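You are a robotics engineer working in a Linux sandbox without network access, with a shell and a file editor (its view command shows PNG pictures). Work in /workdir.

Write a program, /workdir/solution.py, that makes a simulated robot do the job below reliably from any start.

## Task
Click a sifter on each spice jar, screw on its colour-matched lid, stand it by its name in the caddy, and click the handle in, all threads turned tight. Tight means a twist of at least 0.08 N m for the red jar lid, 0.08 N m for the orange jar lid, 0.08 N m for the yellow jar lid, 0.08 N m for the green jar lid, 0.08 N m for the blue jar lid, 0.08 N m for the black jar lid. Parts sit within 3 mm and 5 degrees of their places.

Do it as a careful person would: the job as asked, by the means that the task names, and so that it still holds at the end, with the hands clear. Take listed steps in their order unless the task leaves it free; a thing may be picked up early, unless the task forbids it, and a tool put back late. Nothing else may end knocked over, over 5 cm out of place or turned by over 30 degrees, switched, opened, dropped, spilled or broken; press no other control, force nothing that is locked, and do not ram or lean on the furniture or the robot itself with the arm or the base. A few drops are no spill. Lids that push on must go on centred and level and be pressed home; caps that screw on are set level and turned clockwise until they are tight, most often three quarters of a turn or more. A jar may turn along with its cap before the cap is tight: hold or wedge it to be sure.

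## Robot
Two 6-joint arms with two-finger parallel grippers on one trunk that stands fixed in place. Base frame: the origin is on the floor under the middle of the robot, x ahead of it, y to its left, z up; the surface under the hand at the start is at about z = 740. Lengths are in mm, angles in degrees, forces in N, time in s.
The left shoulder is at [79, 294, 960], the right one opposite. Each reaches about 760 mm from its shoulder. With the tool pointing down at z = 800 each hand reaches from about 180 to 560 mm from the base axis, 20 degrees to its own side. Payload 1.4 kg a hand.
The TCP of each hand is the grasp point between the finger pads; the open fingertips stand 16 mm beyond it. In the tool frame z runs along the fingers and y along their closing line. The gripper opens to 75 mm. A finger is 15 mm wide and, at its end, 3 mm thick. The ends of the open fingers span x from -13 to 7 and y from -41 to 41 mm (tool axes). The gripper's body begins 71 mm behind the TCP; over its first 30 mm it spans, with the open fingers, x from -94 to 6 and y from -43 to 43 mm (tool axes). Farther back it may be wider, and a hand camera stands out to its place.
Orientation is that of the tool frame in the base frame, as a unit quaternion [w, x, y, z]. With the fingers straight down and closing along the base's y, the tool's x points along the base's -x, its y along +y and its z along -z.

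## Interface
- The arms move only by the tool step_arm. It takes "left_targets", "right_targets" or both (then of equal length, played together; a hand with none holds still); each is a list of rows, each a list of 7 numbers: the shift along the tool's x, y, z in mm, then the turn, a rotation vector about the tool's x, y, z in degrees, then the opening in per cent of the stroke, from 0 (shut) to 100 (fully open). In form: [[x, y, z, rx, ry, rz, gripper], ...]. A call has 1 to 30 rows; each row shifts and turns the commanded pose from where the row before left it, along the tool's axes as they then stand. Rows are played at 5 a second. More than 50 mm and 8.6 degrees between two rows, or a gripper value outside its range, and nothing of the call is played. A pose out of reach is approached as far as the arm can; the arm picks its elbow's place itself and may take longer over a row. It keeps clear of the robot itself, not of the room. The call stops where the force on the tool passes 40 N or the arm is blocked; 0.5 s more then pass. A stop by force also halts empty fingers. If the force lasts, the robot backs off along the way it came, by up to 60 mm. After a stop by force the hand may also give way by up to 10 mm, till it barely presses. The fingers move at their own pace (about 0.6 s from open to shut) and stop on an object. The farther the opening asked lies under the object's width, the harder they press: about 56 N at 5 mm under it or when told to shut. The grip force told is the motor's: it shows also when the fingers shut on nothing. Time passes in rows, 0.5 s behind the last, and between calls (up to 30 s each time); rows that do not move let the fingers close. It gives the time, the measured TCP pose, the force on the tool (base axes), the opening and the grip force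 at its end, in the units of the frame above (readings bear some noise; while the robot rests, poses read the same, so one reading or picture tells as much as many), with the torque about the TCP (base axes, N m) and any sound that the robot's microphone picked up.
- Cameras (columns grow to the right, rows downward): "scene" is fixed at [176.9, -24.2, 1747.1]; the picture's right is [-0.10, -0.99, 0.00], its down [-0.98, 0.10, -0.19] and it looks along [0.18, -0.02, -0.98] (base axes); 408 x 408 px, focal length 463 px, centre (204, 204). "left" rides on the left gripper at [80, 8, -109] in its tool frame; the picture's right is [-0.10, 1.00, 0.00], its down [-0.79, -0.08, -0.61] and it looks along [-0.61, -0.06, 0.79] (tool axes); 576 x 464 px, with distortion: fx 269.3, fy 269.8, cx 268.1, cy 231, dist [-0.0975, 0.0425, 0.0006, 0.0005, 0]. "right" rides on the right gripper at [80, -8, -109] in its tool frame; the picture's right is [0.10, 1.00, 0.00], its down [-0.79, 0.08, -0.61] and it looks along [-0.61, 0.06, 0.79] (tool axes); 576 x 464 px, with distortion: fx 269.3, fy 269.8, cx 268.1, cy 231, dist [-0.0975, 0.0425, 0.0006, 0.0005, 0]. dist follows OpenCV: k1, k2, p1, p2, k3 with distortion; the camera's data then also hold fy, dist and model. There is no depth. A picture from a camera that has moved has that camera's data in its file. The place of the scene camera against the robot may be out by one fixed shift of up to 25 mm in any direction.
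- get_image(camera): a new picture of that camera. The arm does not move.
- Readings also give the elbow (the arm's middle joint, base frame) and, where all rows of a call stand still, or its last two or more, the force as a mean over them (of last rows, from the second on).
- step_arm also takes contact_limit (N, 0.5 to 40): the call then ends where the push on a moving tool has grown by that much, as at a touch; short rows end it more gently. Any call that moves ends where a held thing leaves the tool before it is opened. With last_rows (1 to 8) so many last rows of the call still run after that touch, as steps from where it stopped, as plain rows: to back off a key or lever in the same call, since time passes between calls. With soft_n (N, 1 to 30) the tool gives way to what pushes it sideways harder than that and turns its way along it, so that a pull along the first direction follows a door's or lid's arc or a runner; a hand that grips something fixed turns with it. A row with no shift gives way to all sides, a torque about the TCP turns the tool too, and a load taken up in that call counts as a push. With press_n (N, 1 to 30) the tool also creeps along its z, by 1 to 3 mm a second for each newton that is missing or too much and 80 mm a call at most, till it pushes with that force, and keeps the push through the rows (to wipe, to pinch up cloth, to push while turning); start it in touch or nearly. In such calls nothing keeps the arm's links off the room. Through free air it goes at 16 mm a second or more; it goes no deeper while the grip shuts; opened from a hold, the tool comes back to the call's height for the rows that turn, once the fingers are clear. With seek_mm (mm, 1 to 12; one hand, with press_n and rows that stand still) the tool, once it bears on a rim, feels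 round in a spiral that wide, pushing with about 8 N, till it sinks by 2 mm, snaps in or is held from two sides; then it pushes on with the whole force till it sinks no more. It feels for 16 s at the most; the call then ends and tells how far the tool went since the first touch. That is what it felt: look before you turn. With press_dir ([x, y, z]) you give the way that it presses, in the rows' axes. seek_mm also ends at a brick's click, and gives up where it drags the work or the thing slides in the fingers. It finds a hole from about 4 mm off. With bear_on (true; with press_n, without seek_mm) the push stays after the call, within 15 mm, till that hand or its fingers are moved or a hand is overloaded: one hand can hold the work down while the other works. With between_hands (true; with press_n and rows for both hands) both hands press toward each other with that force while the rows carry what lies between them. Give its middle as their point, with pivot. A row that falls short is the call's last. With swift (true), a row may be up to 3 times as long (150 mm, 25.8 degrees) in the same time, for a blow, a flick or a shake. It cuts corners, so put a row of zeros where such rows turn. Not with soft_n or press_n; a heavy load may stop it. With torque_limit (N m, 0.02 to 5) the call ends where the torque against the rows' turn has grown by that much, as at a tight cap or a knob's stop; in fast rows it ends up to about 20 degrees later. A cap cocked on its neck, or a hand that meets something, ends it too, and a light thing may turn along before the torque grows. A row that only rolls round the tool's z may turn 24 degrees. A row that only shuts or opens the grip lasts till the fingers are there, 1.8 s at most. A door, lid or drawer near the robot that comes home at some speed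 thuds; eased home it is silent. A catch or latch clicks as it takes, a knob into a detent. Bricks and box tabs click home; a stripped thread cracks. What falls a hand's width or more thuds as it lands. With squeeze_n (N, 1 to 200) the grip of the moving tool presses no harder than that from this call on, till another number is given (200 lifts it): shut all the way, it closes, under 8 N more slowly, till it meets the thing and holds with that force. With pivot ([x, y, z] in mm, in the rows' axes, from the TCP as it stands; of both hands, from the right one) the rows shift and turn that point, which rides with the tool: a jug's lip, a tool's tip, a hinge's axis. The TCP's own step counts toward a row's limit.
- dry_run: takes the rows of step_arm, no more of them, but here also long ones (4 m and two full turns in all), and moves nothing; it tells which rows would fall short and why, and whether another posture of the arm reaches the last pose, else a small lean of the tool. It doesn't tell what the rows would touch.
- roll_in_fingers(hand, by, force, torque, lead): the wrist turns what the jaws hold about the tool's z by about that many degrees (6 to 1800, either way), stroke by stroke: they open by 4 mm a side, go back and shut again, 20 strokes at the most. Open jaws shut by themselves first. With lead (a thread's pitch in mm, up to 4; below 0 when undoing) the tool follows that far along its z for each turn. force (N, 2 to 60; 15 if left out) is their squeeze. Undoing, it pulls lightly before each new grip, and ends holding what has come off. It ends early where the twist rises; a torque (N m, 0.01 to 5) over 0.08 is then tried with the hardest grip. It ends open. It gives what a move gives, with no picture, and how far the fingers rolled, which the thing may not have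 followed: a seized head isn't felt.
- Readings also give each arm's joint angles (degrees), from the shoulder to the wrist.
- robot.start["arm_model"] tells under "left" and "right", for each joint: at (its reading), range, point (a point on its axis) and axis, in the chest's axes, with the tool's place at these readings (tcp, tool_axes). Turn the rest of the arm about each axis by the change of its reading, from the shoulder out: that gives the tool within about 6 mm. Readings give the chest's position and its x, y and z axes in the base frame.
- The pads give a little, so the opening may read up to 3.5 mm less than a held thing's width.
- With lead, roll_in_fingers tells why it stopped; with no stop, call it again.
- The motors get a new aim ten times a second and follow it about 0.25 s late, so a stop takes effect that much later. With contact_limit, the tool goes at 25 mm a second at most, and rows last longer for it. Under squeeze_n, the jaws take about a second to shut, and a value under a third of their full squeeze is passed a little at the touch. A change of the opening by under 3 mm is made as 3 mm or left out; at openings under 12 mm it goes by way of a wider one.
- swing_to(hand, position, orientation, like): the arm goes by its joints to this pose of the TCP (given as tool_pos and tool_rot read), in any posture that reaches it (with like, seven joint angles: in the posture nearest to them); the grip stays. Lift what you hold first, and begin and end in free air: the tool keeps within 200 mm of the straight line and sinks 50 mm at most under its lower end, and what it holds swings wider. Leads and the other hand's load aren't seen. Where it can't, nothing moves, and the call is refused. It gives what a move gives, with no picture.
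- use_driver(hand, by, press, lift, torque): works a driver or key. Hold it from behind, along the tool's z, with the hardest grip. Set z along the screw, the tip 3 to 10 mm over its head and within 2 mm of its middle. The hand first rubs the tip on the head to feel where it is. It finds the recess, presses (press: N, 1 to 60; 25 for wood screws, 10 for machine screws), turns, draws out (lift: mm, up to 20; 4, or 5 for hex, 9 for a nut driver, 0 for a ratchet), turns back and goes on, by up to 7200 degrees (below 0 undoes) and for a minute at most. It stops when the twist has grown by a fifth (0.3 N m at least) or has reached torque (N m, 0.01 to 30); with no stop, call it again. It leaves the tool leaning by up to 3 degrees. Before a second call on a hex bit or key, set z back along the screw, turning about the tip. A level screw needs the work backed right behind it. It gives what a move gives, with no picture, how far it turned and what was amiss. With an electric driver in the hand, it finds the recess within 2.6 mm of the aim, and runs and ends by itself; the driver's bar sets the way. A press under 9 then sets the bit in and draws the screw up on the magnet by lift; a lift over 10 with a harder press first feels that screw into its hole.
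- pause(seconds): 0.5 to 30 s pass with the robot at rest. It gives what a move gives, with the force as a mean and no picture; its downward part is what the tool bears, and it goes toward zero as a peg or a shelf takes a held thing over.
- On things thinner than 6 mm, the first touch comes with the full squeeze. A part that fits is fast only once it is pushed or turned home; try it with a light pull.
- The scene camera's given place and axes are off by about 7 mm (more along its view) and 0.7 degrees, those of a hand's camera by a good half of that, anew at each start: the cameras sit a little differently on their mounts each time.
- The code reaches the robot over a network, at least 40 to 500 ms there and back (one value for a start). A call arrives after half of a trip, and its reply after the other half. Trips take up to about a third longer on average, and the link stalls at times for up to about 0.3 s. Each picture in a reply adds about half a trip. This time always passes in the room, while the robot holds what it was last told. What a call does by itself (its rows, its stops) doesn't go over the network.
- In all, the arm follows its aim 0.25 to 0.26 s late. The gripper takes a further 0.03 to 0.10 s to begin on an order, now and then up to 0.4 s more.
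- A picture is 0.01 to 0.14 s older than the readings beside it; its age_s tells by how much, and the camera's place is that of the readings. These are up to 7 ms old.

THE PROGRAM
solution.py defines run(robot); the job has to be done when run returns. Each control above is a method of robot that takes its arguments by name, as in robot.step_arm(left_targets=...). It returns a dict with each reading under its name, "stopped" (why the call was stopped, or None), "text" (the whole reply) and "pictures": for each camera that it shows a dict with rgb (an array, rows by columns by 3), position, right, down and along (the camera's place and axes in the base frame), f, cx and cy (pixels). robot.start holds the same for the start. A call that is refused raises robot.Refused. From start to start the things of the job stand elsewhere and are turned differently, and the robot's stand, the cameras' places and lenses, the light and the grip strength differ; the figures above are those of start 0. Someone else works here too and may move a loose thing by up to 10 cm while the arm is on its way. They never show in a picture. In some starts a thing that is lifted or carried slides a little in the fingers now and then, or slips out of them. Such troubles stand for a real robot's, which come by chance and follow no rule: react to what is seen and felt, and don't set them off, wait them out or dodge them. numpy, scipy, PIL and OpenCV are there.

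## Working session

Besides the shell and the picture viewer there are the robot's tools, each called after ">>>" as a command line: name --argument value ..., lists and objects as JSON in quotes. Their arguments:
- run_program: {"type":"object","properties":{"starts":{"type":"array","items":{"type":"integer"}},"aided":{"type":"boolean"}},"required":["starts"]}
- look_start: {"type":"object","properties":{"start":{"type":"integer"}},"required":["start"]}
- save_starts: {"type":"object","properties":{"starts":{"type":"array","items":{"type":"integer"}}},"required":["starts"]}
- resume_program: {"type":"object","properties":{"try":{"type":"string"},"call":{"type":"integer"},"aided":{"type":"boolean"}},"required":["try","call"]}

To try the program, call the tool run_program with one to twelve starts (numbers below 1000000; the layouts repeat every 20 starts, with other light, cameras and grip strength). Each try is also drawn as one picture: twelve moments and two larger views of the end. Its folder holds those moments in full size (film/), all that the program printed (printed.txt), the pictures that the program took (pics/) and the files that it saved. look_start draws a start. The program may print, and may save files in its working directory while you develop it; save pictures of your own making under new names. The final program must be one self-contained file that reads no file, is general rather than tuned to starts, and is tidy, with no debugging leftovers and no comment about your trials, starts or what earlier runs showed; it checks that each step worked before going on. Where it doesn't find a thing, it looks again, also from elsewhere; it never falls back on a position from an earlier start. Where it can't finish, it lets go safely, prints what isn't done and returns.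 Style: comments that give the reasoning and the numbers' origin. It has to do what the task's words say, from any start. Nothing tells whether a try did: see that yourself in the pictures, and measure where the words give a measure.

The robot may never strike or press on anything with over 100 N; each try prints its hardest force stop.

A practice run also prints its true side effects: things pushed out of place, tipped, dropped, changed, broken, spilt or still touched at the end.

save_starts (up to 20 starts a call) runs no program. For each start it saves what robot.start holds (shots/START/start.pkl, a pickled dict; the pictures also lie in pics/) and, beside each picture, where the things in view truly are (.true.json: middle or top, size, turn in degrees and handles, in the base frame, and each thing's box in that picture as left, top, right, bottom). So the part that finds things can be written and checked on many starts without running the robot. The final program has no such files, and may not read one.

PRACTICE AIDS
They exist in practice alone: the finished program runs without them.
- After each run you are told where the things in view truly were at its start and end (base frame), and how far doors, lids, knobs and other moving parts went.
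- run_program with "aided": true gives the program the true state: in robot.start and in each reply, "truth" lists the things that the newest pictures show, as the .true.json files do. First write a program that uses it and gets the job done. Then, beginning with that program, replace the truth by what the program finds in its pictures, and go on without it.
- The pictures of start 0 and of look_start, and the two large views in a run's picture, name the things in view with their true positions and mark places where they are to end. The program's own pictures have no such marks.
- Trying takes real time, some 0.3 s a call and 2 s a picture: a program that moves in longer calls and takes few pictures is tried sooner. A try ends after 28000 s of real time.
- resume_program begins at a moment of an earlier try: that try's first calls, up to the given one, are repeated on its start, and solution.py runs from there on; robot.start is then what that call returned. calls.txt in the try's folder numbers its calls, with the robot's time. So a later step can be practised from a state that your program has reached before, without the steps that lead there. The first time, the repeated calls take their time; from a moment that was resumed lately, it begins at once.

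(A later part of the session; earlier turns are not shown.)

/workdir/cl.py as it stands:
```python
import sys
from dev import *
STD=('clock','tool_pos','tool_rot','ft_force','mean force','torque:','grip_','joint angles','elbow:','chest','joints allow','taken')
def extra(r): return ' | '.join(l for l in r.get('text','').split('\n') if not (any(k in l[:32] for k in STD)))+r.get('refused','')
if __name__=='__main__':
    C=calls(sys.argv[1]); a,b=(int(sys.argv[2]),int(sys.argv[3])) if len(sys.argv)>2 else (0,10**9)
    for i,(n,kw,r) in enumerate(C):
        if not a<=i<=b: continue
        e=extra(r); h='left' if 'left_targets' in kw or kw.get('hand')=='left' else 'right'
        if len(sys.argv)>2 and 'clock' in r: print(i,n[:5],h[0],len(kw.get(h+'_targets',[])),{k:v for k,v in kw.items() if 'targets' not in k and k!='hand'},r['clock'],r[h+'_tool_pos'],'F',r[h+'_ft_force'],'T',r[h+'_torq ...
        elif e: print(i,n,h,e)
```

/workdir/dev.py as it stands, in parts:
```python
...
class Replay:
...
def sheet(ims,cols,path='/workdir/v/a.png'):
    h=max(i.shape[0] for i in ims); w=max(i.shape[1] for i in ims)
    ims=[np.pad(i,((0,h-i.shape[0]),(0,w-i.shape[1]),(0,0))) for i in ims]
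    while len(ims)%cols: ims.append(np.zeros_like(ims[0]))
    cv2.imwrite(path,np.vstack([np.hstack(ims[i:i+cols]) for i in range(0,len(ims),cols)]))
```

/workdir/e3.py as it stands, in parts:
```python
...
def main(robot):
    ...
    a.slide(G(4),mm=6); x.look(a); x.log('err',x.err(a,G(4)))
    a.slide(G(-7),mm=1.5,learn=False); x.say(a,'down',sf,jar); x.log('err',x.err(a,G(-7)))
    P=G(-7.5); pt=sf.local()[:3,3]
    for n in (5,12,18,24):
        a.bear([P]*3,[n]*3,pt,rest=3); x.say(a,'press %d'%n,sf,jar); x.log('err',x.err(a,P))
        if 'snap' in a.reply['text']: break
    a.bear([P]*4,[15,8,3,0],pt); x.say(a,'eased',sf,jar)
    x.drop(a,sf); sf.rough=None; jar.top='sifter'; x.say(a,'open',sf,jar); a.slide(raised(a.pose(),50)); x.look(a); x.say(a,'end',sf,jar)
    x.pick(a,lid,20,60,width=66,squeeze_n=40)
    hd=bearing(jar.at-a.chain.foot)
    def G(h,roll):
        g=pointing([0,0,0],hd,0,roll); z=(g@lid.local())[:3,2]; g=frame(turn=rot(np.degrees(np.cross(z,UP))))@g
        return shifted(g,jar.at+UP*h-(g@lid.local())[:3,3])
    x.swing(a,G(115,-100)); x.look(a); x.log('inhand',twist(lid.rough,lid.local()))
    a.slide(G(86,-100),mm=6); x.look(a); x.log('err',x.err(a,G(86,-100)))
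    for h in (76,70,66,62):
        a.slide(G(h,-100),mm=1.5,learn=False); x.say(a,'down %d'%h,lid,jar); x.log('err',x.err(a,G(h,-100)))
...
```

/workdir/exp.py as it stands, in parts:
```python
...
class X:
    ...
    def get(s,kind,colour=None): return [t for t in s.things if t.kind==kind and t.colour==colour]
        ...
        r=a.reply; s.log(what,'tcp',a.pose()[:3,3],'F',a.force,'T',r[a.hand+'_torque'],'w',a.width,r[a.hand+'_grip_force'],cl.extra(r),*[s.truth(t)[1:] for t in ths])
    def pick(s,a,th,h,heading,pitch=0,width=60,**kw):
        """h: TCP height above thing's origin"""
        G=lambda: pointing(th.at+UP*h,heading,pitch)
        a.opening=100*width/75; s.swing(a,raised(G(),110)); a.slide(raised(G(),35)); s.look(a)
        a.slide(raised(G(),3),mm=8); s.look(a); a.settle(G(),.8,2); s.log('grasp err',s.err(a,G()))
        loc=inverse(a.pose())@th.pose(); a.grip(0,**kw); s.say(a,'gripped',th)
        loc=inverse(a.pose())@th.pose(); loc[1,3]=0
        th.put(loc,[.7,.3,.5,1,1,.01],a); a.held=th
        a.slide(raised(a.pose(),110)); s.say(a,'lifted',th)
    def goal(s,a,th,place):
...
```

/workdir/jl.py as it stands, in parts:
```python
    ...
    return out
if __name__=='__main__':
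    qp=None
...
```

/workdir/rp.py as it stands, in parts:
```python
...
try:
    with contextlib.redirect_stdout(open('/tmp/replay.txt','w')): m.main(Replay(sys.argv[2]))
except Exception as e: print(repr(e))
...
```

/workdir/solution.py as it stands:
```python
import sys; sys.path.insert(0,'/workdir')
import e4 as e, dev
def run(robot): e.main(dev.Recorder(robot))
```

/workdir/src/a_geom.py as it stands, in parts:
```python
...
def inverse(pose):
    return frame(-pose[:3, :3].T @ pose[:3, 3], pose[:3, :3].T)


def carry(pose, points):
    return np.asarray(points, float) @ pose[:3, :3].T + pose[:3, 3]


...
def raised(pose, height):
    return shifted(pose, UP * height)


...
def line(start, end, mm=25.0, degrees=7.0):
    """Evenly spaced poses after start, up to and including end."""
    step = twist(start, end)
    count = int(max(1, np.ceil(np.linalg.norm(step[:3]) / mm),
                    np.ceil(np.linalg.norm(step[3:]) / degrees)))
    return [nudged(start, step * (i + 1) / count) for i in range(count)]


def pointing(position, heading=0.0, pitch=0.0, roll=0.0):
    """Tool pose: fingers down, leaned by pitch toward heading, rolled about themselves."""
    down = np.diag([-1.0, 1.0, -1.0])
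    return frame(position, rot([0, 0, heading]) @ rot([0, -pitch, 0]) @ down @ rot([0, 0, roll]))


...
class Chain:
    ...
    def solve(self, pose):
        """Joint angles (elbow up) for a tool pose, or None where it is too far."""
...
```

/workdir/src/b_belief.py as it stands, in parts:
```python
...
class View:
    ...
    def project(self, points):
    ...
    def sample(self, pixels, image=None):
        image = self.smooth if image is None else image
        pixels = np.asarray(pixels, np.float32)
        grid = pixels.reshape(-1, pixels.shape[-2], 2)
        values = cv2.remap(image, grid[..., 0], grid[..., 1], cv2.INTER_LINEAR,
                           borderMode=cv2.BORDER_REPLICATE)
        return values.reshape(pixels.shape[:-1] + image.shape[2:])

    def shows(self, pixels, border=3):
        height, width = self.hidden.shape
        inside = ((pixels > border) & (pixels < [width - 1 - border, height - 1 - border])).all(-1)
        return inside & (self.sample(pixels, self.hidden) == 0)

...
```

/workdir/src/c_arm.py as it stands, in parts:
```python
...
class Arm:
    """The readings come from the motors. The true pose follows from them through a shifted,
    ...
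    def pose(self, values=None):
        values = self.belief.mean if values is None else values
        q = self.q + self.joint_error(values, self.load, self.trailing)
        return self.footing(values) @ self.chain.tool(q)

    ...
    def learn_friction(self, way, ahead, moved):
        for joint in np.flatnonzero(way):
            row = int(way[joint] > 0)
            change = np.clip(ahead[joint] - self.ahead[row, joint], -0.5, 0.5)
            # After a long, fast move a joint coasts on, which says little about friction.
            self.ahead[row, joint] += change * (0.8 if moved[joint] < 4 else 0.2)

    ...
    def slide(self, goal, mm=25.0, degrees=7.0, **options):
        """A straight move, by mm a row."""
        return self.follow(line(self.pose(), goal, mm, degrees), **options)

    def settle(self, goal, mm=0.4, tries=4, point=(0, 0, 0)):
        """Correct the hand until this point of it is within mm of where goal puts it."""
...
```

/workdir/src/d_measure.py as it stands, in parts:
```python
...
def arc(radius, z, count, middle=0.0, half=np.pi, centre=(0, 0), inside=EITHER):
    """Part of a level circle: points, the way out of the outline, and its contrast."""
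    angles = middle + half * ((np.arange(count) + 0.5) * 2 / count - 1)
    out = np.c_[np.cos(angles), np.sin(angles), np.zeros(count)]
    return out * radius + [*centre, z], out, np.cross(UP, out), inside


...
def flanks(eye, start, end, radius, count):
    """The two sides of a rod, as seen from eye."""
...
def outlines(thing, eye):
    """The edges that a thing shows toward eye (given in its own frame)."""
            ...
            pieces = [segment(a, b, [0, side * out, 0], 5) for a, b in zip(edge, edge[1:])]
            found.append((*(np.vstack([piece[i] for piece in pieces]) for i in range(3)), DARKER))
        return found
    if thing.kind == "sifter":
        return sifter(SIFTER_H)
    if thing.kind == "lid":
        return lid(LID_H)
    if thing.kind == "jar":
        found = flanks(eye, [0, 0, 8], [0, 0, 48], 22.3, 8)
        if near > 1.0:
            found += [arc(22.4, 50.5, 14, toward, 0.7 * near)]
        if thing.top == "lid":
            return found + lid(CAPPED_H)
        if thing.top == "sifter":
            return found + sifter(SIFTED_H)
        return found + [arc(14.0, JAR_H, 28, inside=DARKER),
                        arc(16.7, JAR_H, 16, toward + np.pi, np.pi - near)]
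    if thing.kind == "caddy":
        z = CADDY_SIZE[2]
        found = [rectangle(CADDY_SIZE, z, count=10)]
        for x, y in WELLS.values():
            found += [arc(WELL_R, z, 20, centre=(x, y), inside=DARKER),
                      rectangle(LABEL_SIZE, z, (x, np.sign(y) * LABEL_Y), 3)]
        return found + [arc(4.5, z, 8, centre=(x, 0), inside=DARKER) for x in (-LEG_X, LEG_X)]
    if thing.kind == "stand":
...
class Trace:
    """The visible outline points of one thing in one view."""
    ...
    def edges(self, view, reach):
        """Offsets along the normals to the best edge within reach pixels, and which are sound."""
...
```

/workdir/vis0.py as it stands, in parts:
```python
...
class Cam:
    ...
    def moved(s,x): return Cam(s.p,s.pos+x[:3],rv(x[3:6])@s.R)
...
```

```bash
cd /workdir
python - <<'E'
p='src/c_arm.py'; s=open(p).read()
s=s.replace("""            # After a long, fast move a joint coasts on, which says little about friction.
            self.ahead[row, joint] += change * (0.8 if moved[joint] < 4 else 0.2)""","""            self.ahead[row, joint] += change * 0.1 * (moved[joint] > 0.5)""")
open(p,'w').write(s)
s=open('exp.py').read()
s=s.replace("def pick(s,a,th,h,heading,pitch=0,width=60,**kw):","def pick(s,a,th,h,heading,pitch=0,width=60,roll=0,up=110,**kw):").replace("G=lambda: pointing(th.at+UP*h,heading,pitch)","G=lambda: pointing(th.at+UP*h,heading,pitch,roll)").replace("raised(G(),110)","raised(G(),up)").replace("raised(a.pose(),110)","raised(a.pose(),up)").replace("a.settle(G(),.8,2)","a.slide(G(),mm=2)")
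open('exp.py','w').write(s)
s=open('e3.py').read()
s=s.replace("x.pick(a,lid,20,60,width=66,squeeze_n=40)","x.pick(a,lid,20,58,width=66,roll=-85,up=105,squeeze_n=40)")
open('e3.py','w').write(s)
E
sed -i 's/import e4/import e3/' solution.py; python - <<'E'
from exp import *
c=Chain('right')
for r in (-85,85):
  for z in (760,870): print(c.solve(pointing([312,104,z],58,0,r)))
E
```

```text
[ 63.26  59.59  65.89  54.52  90.   -79.74]
[ 63.26  52.69  53.29  74.03  90.   -79.74]
[52.83 59.57 65.92 54.51 90.   79.83]
[52.83 52.66 53.33 74.01 90.   79.83]
```

>>> run_program --starts '[0]' --aided true

```text
start 0: the program ran to its end; ended at 153 s after 91 calls; force stops 0; side effects: none; picture: runs/011_start0/film.png
truly, at the start (base frame, mm): spice caddy middle [507.0, -5.0, 755.0], turned 75.0 degrees; paprika jar middle [531.0, -250.0, 780.0], turned -115.0 degrees; cayenne jar middle [397.0, -361.0, 780.0], turned -12.0 degrees; curry jar middle [343.0, -175.0, 780.0], turned 26.0 degrees; thyme jar middle [531.0, -175.0, 780.0], turned -115.0 degrees; garlic jar middle [438.0, -244.0, 780.0], turned -80.0 degrees; pepper jar middle [593.0, -334.0, 780.0], turned -76.0 degrees; sifter middle [343.0, -101.0, 745.0], turned -4.0 degrees; red jar lid middle [382.0, 246.0, 751.0], turned 167.0 degrees; sifter middle [283.0, -103.0, 745.0], turned -78.0 degrees; orange jar lid middle [492.0, 251.0, 751.0], turned 24.0 degrees; sifter middle [214.0, -76.0, 745.0], turned -71.0 degrees; yellow jar lid middle [312.0, 104.0, 751.0], turned 27.0 degrees; sifter middle [344.0, -38.0, 745.0], turned -86.0 degrees; green jar lid middle [390.0, 163.0, 751.0], turned 0.0 degrees; sifter middle [251.0, 3.0, 745.0], turned -86.0 degrees
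truly, at the end (base frame, mm): spice caddy middle [507.0, -5.0, 755.0], turned 75.0 degrees; paprika jar middle [531.0, -250.0, 780.0], turned -115.0 degrees; cayenne jar middle [397.0, -361.0, 780.0], turned -12.0 degrees; curry jar middle [337.0, -172.0, 780.0], turned -123.0 degrees; thyme jar middle [531.0, -175.0, 780.0], turned -115.0 degrees; garlic jar middle [438.0, -244.0, 780.0], turned -80.0 degrees; pepper jar middle [593.0, -334.0, 780.0], turned -76.0 degrees; sifter middle [343.0, -101.0, 745.0], turned -4.0 degrees; red jar lid middle [382.0, 246.0, 751.0], turned 167.0 degrees; sifter middle [337.0, -172.0, 817.0], turned 134.0 degrees; orange jar lid middle [492.0, 251.0, 751.0], turned 24.0 degrees; sifter middle [214.0, -76.0, 745.0], turned -71.0 degrees; yellow jar lid middle [337.0, -172.0, 813.0], turned 129.0 degrees; sifter middle [344.0, -38.0, 745.0], turned -86.0 degrees; green jar lid middle [390.0, 163.0, 751.0], turned 0.0 degrees; sifter middle [251.0, 3.0, 745.0], turned -86.0 degrees
```

```bash
cd /workdir && cat > lg.sh <<'E'
#!/bin/bash
tail -n +${2:-1} /workdir/runs/$1/log.txt | sed 's/, \[740.0, 820.0\]//; s/\.0,/,/g; s/\.0\]/]/g; s/  */ /g' | cut -c1-${3:-220}
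E
chmod +x lg.sh; ./lg.sh 011_start0 9
```

```text
[15] grasp err [-1.96 -0.62 -0.18 -0.11 0.38 0.01]
[16] gripped tcp [ 280.74 -103.7 756.43] F [ 0.2 -0.06 1.78] T [-0.05, -0.02, 0.01] w 36.5 25.5 ([283, -103, 745], -78, 0, [740, 749])
[17] lifted tcp [ 280.49 -104.84 866.12] F [ 0.2 0.8 -0.6] T [0.02, -0.02, -0.04] w 36.5 26.2 ([282, -104, 854], -77, 0, [850, 859])
[19] look right jump [-0.13 -0.2 0.2 -0.02 -0.05 0.06] sup [0.7 0.3 0.4 0.4 0.8 0.6 1. 1. 0.9 1. 1. 1. 1. 1. ]
[21] look right jump [-0.09 -0.03 0.12 -0.02 0.01 0.03] sup [0.4 0.7 0.4 1. 1. 0.9 1. 1. 1. 1. 1. ]
[21] err [ 0.02 -0.13 0.56 -0.31 0.1 -0. ]
[22] down tcp [ 340.53 -176.85 829.86] F [ 0.3 -0.3 1.2] T [-0.03, 0.03, -0.05] w 36.5 26.6 ([343, -176, 818], -78, 1, [813, 823]) ([343, -175, 780], 26, 0)
[22] err [-0.44 -0.57 0.4 -0.27 0.03 -0. ]
[23] press 5 tcp [ 341.24 -176.7 829.74] F [1.02 0.36 5.37] T [-0.05, -0.03, -0.03] w 36.5 25.6 ([343, -176, 818], -78, 0, [813, 823]) ([343, -175, 780], 26, 0)
[23] err [ 0.27 -0.42 0.78 -0.19 -0.09 -0. ]
[24] press 12 tcp [ 340.93 -176.63 829.49] F [ 0.9 0.43 11.98] T [-0.03, -0.03, 0] w 36.5 26.0 ([343, -176, 818], -78, 0, [813, 823]) ([343, -175, 780], 26, 0)
[24] err [-0.04 -0.35 0.52 -0.23 0. -0. ]
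[25] press 18 tcp [ 340.96 -176.25 827.93] F [-0.15 0.68 16.1 ] T [-0.07, -0.02, 0.02] w 36.5 25.8 heard: snap ([343, -176, 817], -78, 0, [812, 821]) ([343, -176, 780], 25, 0)
[25] err [-0.01 0.02 -1.03 -0.01 -0.21 -0.01]
[26] eased tcp [ 341.18 -176.09 828.37] F [0.7 0.8 0.1] T [-0.05, 0.01, 0] w 36.5 25.9 ([343, -176, 817], -78, 0, [812, 821]) ([343, -176, 780], 25, 0)
[27] open tcp [ 341.08 -176. 828.36] F [-0.36 -0.09 0.06] T [0.01, -0.03, 0.02] w 60.5 0.1 ([343, -176, 817], -78, 0, [812, 821]) ([343, -176, 780], 25, 0)
[29] look right jump [ 0.11 0.18 -0.44 -0.02 0.02 0.02] sup [1. 0.3 0.6 0.5 0.7 0.6 1. 1. 1. 1. 1. 1. 1. ]
[29] end tcp [ 340.42 -176.44 877.93] F [-1. -0.5 -0.6] T [0.05, -0.02, -0.02] w 60.5 0.1 ([343, -176, 817], -78, 0, [812, 821]) ([343, -176, 780], 25, 0)
[32] look right jump [ 0.02 -0.31 -0.74 0. -0. -0.03] sup [1. 1. 1. 1.]
[34] look right jump [-1.27 0.61 -0.58 0.02 0.05 0.14] sup [1. 0.9 1. 1. ]
[35] grasp err [-1.48 -1.99 2.15 -0.07 0.14 -0.09]
[36] gripped tcp [310.79 102.43 761.08] F [-1.13 -1.22 0.64] T [0, 0.06, -0.02] w 44.9 33.6 ([311, 103, 751], 27, 0, [740, 762])
[37] lifted tcp [309.29 100.79 864.01] F [-0.3 -0.7 -2. ] T [0.03, 0, 0] w 44.9 33.7 ([310, 100, 853], 27, 1, [841, 864])
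[39] look right jump [-0.06 0.16 -0.21 -0.23 0.1 0.1 ] sup [0.9 1. 1. 1. 0.9 1. 1. 1. ]
[39] inhand [0.76 0.05 0.25 0.09 0.19 0. ]
[41] look right jump [ 0.03 0.08 0.02 0.06 0.01 -0.07] sup [1. 0.8 1. 1. 1. ]
[41] err [ 0.23 -0.43 0.01 -0.18 0.12 -0.29]
[42] down 76 tcp [ 341.06 -175.38 837.97] F [ 1.4 -0.1 0.9] T [-0.06, 0.01, -0.02] w 44.9 33.6 ([342, -176, 828], 8, 1, [816, 839]) ([343, -176, 780], 25, 0)
[42] err [-1.49 -0.67 0.62 -0.16 0.35 0.02]
[43] down 70 tcp [ 341.58 -175.14 832.05] F [ 0.6 -0.6 1.4] T [-0.01, 0.02, -0.01] w 44.9 33.6 ([343, -175, 822], 8, 1, [810, 833]) ([343, -176, 780], 25, 0)
[43] err [-0.98 -0.43 0.7 -0.07 0.04 0.17]
[44] down 66 tcp [ 341.66 -175.39 828.32] F [0.1 0.8 3.6] T [0, 0.03, 0.02] w 44.9 33.7 ([342, -175, 818], 7, 1, [807, 830]) ([342, -175, 780], 25, 0)
[44] err [-0.89 -0.68 0.98 -0.07 -0.03 -0.11]
[45] down 62 tcp [ 341.61 -175.19 828.05] F [-1.5 -0.1 5.2] T [-0.05, 0.01, -0.04] w 44.9 33.3 ([342, -175, 818], 7, 0, [807, 830]) ([342, -175, 780], 25, 0)
[45] err [-0.95 -0.48 4.71 0.03 -0.01 -0.07]
[46] look right jump [-0.15 0.04 -0.11 0. 0.05 -0.01] sup [1. 1. 1.]
[47] press tcp [ 342. -174.42 828.4 ] F [0.6 0.76 7.39] T [-0.09, -0.11, 0.05] w 44.9 34.0 ([342, -175, 818], 7, 0, [807, 830]) ([342, -175, 780], 25, 0)
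[48] turn -75 tcp [ 341.69 -174.21 827.95] F [-2.18 -0.41 6.9 ] T [-0.01, -0.09, 0.01] w 44.9 33.6 ([342, -175, 818], -17, 0, [807, 829]) ([342, -175, 780], 25, 0)
[49] turn -50 tcp [ 341.85 -174.53 827.6 ] F [-1.48 0.03 7.15] T [-0.1, 0.03, 0.02] w 44.9 33.4 ([342, -175, 818], -42, 0, [807, 829]) ([342, -175, 780], 25, 0)
[50] turn -25 tcp [ 342.02 -175.07 827.33] F [-1.57 -0.39 7.04] T [-0.06, 0.09, 0.02] w 44.9 33.4 ([342, -175, 818], -67, 0, [806, 829]) ([342, -175, 780], 25, 0)
[51] turn 0 tcp [ 341.89 -175.12 827.27] F [-0.79 -0.47 5.65] T [-0.01, 0.06, 0.02] w 44.9 33.1 ([342, -175, 817], -92, 1, [806, 829]) ([342, -175, 780], 25, 0)
[52] turn 25 tcp [ 342.69 -175.77 827.2 ] F [2.17 0.77 6.56] T [0.07, 0.08, 0.03] w 44.9 34.1 ([342, -175, 817], -117, 0, [806, 828]) ([342, -175, 780], 24, 0)
[53] turn 50 tcp [ 342.61 -176.32 826.96] F [1.74 0.47 6.67] T [0.09, 0.06, 0.02] w 44.9 33.1 ([342, -175, 817], -142, 0, [805, 828]) ([342, -175, 780], 24, 0)
[54] turn 75 tcp [ 342.36 -176.23 826.77] F [ 1.91 -0.05 7.26] T [0.12, 0.03, 0.04] w 44.9 33.8 ([342, -175, 816], -167, 0, [805, 828]) ([342, -175, 780], 24, 0)
[55] turn 100 tcp [ 341.72 -176.52 826.4 ] F [1.79 0.79 6.37] T [0.09, -0.03, 0.02] w 44.9 33.6 ([342, -175, 816], 168, 0, [805, 827]) ([342, -175, 780], 23, 0)
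[56] look right jump [-0.25 0.11 -0.33 0.06 0.22 -0.06] sup [1. 0.4 0.6 1. 1. ]
[58] open tcp [ 340.98 -175.95 826.32] F [ 0.31 -0.09 -0.63] T [0.01, -0.04, 0.03] w 61.9 0.0 ([342, -175, 816], 168, 0, [805, 827]) ([342, -175, 780], 23, 0)
[62] regrip tcp [ 343.03 -174.7 826.43] F [-0.81 -0.2 0.2 ] T [-0.06, 0.02, 0.03] w 44.4 37.5 ([343, -175, 816], 167, 1, [805, 828]) ([343, -175, 780], 23, 1)
[63] turn -75 tcp [ 342.51 -174.62 825.29] F [-1.66 -0.69 16.1 ] T [0.08, -0.25, 0.04] w 44.4 37.0 ([343, -175, 816], 143, 0, [805, 827]) ([343, -175, 780], 23, 0)
[64] turn -50 tcp [ 342.18 -174.95 824.83] F [-1.64 -0.09 17.5 ] T [0.02, -0.06, 0.01] w 44.4 37.8 ([343, -175, 815], 118, 0, [804, 827]) ([343, -175, 780], 23, 0)
[65] turn -25 tcp [ 342.1 -175.39 824.67] F [-0.21 0.14 17.76] T [-0.1, 0.08, 0.01] w 44.4 36.9 ([342, -175, 815], 94, 0, [804, 826]) ([342, -175, 780], 23, 0)
[66] turn 0 tcp [ 341.93 -175.12 824.52] F [-1.1 -0.02 16.16] T [0.04, 0.11, 0.03] w 44.4 37.0 ([342, -175, 815], 69, 0, [804, 826]) ([342, -175, 780], 22, 0)
[67] turn 25 tcp [ 341.78 -175.61 824.33] F [ 2.29 1.25 16.33] T [-0.05, 0.11, 0.03] w 44.4 37.8 ([342, -175, 815], 43, 0, [803, 826]) ([342, -175, 780], 22, 0)
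[68] turn 50 tcp [ 341.85 -175.79 824.19] F [ 0.28 1.38 14.57] T [-0.07, 0.03, 0.03] w 44.4 37.3 ([342, -175, 814], 18, 0, [803, 826]) ([342, -175, 780], 22, 0)
[69] turn 75 tcp [ 341.71 -175.84 823.93] F [ 1.5 1.94 15.51] T [-0.13, 0.12, 0.04] w 44.4 37.3 ([342, -175, 814], -7, 0, [803, 825]) ([342, -175, 780], 22, 0)
[70] turn 100 tcp [ 341.55 -175.74 823.66] F [ 2.23 1.42 16.45] T [-0.07, 0.26, 0.05] w 44.4 37.3 ([342, -175, 814], -32, 0, [803, 825]) ([342, -175, 780], 22, 0)
[71] look right jump [-0.27 0.05 0.2 0.06 0.03 -0.02] sup [1. 0.4 0.6 1. 0.6]
[73] open tcp [ 341.14 -175.84 824.14] F [-0.57 -0.06 -0.2 ] T [0, -0.02, 0] w 62.4 0.0 ([342, -175, 814], -32, 0, [803, 825]) ([342, -175, 780], 22, 0)
[77] regrip tcp [ 341.62 -175.36 824.73] F [-1.41 -0.65 0.13] T [0, 0.01, 0] w 44.9 37.0 ([342, -175, 814], -32, 0, [803, 825]) ([342, -175, 780], 22, 0)
[78] turn -75 tcp [ 341.18 -174.48 823.85] F [-1.5 -0.93 15.52] T [0.11, -0.16, 0.07] w 44.9 37.0 ([342, -175, 814], -57, 0, [802, 825]) ([342, -175, 780], 22, 0)
[79] turn -50 tcp [ 341.73 -174.48 823.52] F [-1.57 -0.96 16.64] T [0.07, -0.01, 0.11] w 44.9 37.2 ([342, -175, 813], -81, 0, [802, 824]) ([342, -175, 780], 21, 0)
[80] turn -25 tcp [ 340.77 -175.88 823.2 ] F [-1.05 -1.16 16.62] T [0.05, 0.05, 0.13] w 44.9 36.6 ([340, -176, 813], -105, 0, [802, 824]) ([340, -176, 780], 3, 0)
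[81] turn 0 tcp [ 337.94 -176.05 823.03] F [-0.95 0.25 14.86] T [-0.08, 0.01, 0.14] w 44.6 36.2 ([337, -176, 813], -130, 0, [802, 824]) ([337, -176, 780], -22, 0)
[82] turn 25 tcp [ 337.27 -175.4 823.33] F [ 1.14 1.26 15.96] T [0.07, 0.04, 0.15] w 44.6 36.7 ([336, -175, 813], -156, 0, [802, 824]) ([336, -175, 780], -47, 0)
[83] turn 50 tcp [ 337.21 -172.36 823.47] F [ 0.7 1.64 15.34] T [0.02, 0, 0.08] w 44.6 36.2 ([336, -171, 813], 179, 0, [802, 824]) ([336, -171, 780], -72, 0)
[84] turn 75 tcp [ 336.53 -172.07 823.26] F [ 0.32 1.8 15.31] T [0.08, 0.05, 0.13] w 44.6 36.8 ([336, -170, 813], 155, 0, [802, 824]) ([336, -170, 780], -97, 0)
[85] turn 100 tcp [ 337.47 -171.04 823.27] F [ 1.12 2.29 14.26] T [0.08, -0.02, 0.14] w 44.6 36.3 ([338, -169, 813], 130, 0, [802, 824]) ([338, -169, 780], -122, 0)
[86] look right jump [-0.27 0.39 0.06 0.06 0. 0.1 ] sup [1. 0.5 0.6 1. 1. ]
[88] open tcp [ 338.53 -174.04 823.68] F [-1.6 -0.11 -0.98] T [0.03, -0.02, 0] w 61.7 0.0 ([337, -172, 813], 129, 0, [802, 824]) ([337, -172, 780], -123, 0)
[91] look right jump [ 0.11 -0.17 -0.21 -0.03 0.04 -0.09] sup [0.9 0.6 0.5 0.2 0.6 1. ]
[91] end tcp [ 338.15 -174.78 875.13] F [ 0.4 0.7 -1. ] T [0.05, -0.02, -0.01] w 61.7 0.1 ([337, -172, 813], 129, 0, [802, 824]) ([337, -172, 780], -123, 0)
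```

```bash
cd /workdir
cat > /tmp/t.py <<'E'
import sys; sys.path.insert(0,'/workdir')
from exp import *
import e3,contextlib
snap=[]
old=X.look
def look(s,a):
    sv=old(s,a); snap.append((sv.view,[(t,t.pose()) for t in s.things if t.kind=='jar'])); return sv
X.look=look
with contextlib.redirect_stdout(open('/tmp/replay.txt','w')): e3.main(Replay('011_start0'))
tiles=[]
for k,(v,js) in enumerate(snap):
    for t,p in js:
        c=p[:3,3]; px=v.project(c+np.array([[0,0,0],[0,0,40],[0,0,80]])); d=v.eye-c-[0,0,40]
        if v.shows(px,10).sum()<2 or np.linalg.norm(d)>290: continue
        el=np.degrees(np.arctan2(d[2],np.hypot(*d[:2]))); 
        if el>62: continue
        f=np.r_[d[:2]/np.hypot(*d[:2]),0]; s=np.cross(UP,f)
        U,Z=np.meshgrid(np.arange(-1.5,1.5,.02),np.arange(95,-8,-.25))
        P=c+22.3*(np.cos(U)[...,None]*f+np.sin(U)[...,None]*s)+Z[...,None]*UP
        A=v.sample(v.project(P),v.rgb)
        U,Z=np.meshgrid(np.arange(-30,30,.25),np.arange(95,-8,-.25))
        B=v.sample(v.project(c+U[...,None]*s+Z[...,None]*UP),v.rgb)
        im=np.ascontiguousarray(np.hstack([A,B])[:,:,::-1])
        for z in range(0,91,10): cv2.line(im,(0,int((95-z)*4)),(12,int((95-z)*4)),(0,255,0)); cv2.putText(im,str(z),(12,int((95-z)*4)+4),0,.35,(255,0,0))
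        for r in (-22.3,22.3): cv2.line(im,(150+int((30+r)*4),200),(150+int((30+r)*4),215),(0,255,0))
        cv2.putText(im,'%d %.0f'%(k,el),(160,400),0,.5,(255,0,0)); tiles.append((np.linalg.norm(d),im))
tiles.sort(key=lambda t:t[0]); print(len(tiles)); sheet([t[1] for t in tiles[::2][:8]],4)
E
python /tmp/t.py
```

```text
13
```

View /workdir/v/a.png

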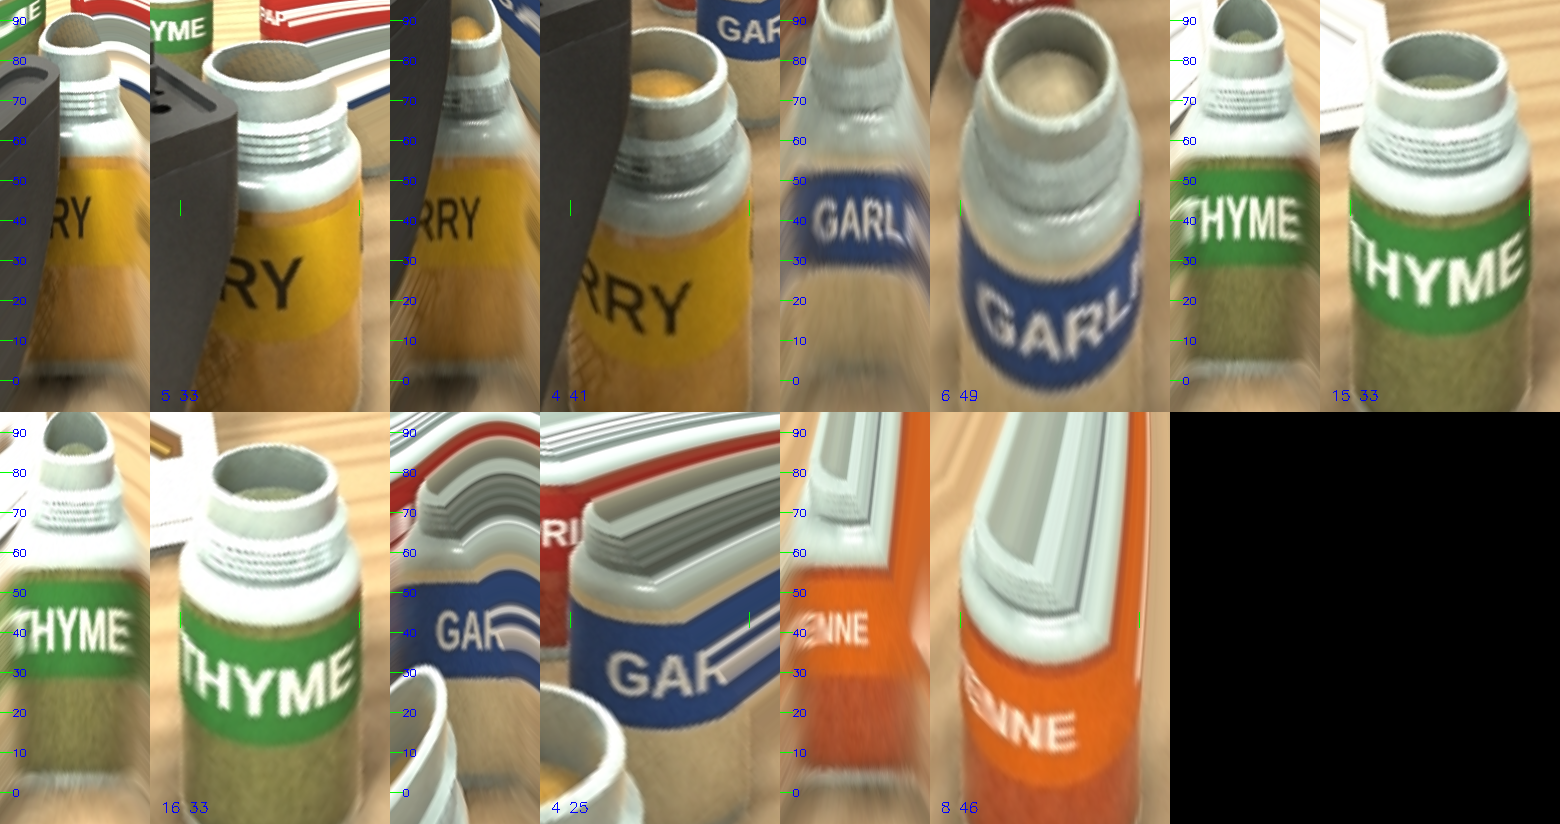

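```bash
cd /workdir && python - <<'E'
p='src/d_measure.py'; s=open(p).read()
s=s.replace("""        found = flanks(eye, [0, 0, 8], [0, 0, 48], 22.3, 8)
        if near > 1.0:
            found += [arc(22.4, 50.5, 14, toward, 0.7 * near)]
""","""        found = flanks(eye, [0, 0, 8], [0, 0, 54], 22.4, 8)
        if near > 1.0:
            # The spice ends sharply against the glass, but garlic is too pale: its label serves.
            for z in (28.5, 52.5) if thing.colour == "blue" else (5.5, 56.0):
                found += [arc(22.4, z, 14, toward, 0.7 * near)]
""")
open(p,'w').write(s)
E
cat > parts.py <<'E'
import sys,contextlib,importlib,collections
from exp import *
def residuals(sv,acc):
    v=sv.view
    for th in sv.things:
        if th.rough is None: continue
        t=Trace(v,th,sv.things)
        if len(t)<12 or sv.support.get(th,0)<.4: continue
        d=np.linalg.norm(th.at-v.eye)
        if d>330: continue
        o,ok=t.edges(v,2); n=len(outlines(th,carry(inverse(th.pose()),v.eye)))
        for k in set(t.part):
            m=(t.part==k)
            if m.sum()>3: acc[(th.kind,th.top,th.colour=='blue',th.holder is not None,n,int(k))].append((np.median(o[m&ok])*d/270 if (m&ok).sum()>2 else np.nan,np.mean((ok&(abs(o)<.9))[m])))
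def report(acc):
    for k in sorted(acc,key=str):
        A=np.array(acc[k])
        if len(A)>1: print(k,len(A),'off %.2f sd %.2f sup %.2f'%(np.nanmedian(A[:,0]),np.nanstd(A[:,0]),A[:,1].mean()))
if __name__=='__main__':
    acc=collections.defaultdict(list); old=X.look
    def look(s,a):
        sv=old(s,a); residuals(sv,acc); return sv
    X.look=look
    for a in sys.argv[1:]:
        m,run=a.split(':')
        try:
            with contextlib.redirect_stdout(open('/tmp/replay.txt','w')): importlib.import_module(m).main(Replay(run))
        except End: pass
    report(acc)
E
python parts.py e3:011_start0 e1:005_start0 2>&1 | grep -v caddy
```

```text
('jar', None, False, False, 5, 0) 18 off -0.02 sd 0.34 sup 0.73
('jar', None, False, False, 5, 1) 16 off 0.26 sd 0.26 sup 0.94
('jar', None, False, False, 5, 2) 15 off -0.11 sd 0.09 sup 1.00
('jar', None, False, False, 5, 3) 8 off 0.32 sd 0.57 sup 0.73
('jar', None, False, False, 5, 4) 7 off -0.59 sd 0.55 sup 0.60
('jar', None, True, False, 5, 0) 6 off -0.31 sd 0.25 sup 0.68
('jar', None, True, False, 5, 1) 7 off -0.17 sd 0.12 sup 0.94
('jar', None, True, False, 5, 2) 6 off -0.00 sd 0.11 sup 1.00
('jar', None, True, False, 5, 3) 5 off 0.36 sd 0.16 sup 1.00
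('jar', None, True, False, 5, 4) 5 off -0.45 sd 0.13 sup 0.93
('lid', None, False, False, 2, 0) 2 off -0.04 sd 0.00 sup 1.00
('lid', None, False, False, 2, 1) 2 off -0.55 sd 0.01 sup 0.71
('lid', None, False, False, 3, 0) 29 off -0.04 sd 0.20 sup 0.96
('lid', None, False, False, 3, 1) 28 off -0.10 sd 0.20 sup 0.96
('lid', None, False, False, 3, 2) 29 off -0.01 sd 0.46 sup 0.83
('lid', None, False, True, 3, 0) 6 off -0.03 sd 0.17 sup 0.93
('lid', None, False, True, 3, 1) 3 off -0.02 sd 0.04 sup 0.93
('sifter', None, False, False, 2, 0) 90 off 0.04 sd 0.14 sup 0.99
('sifter', None, False, False, 2, 1) 81 off -0.00 sd 0.15 sup 0.99
('sifter', None, False, True, 2, 0) 2 off -0.01 sd 0.00 sup 0.89
('sifter', None, False, True, 2, 1) 2 off -0.05 sd 0.01 sup 1.00
```

```bash
cd /workdir && sed -i 's/else (5.5, 56.0)/else (5.2, 56.0)/; s/arc(14.0, JAR_H, 28, inside=DARKER)/arc(14.35, JAR_H, 28, inside=DARKER)/; s/arc(16.7, JAR_H, 16/arc(16.25, JAR_H, 16/' src/d_measure.py && python - <<'E'
import dev,cv2,glob
ims=[]
for s in range(20):
    im=cv2.imread(glob.glob(f'shots/{s}/pics/*scene.png')[0]); cv2.putText(im,str(s),(5,400),0,.8,(0,0,255),2); ims.append(im)
dev.sheet(ims,5)
E
```

```text
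(no output)
```

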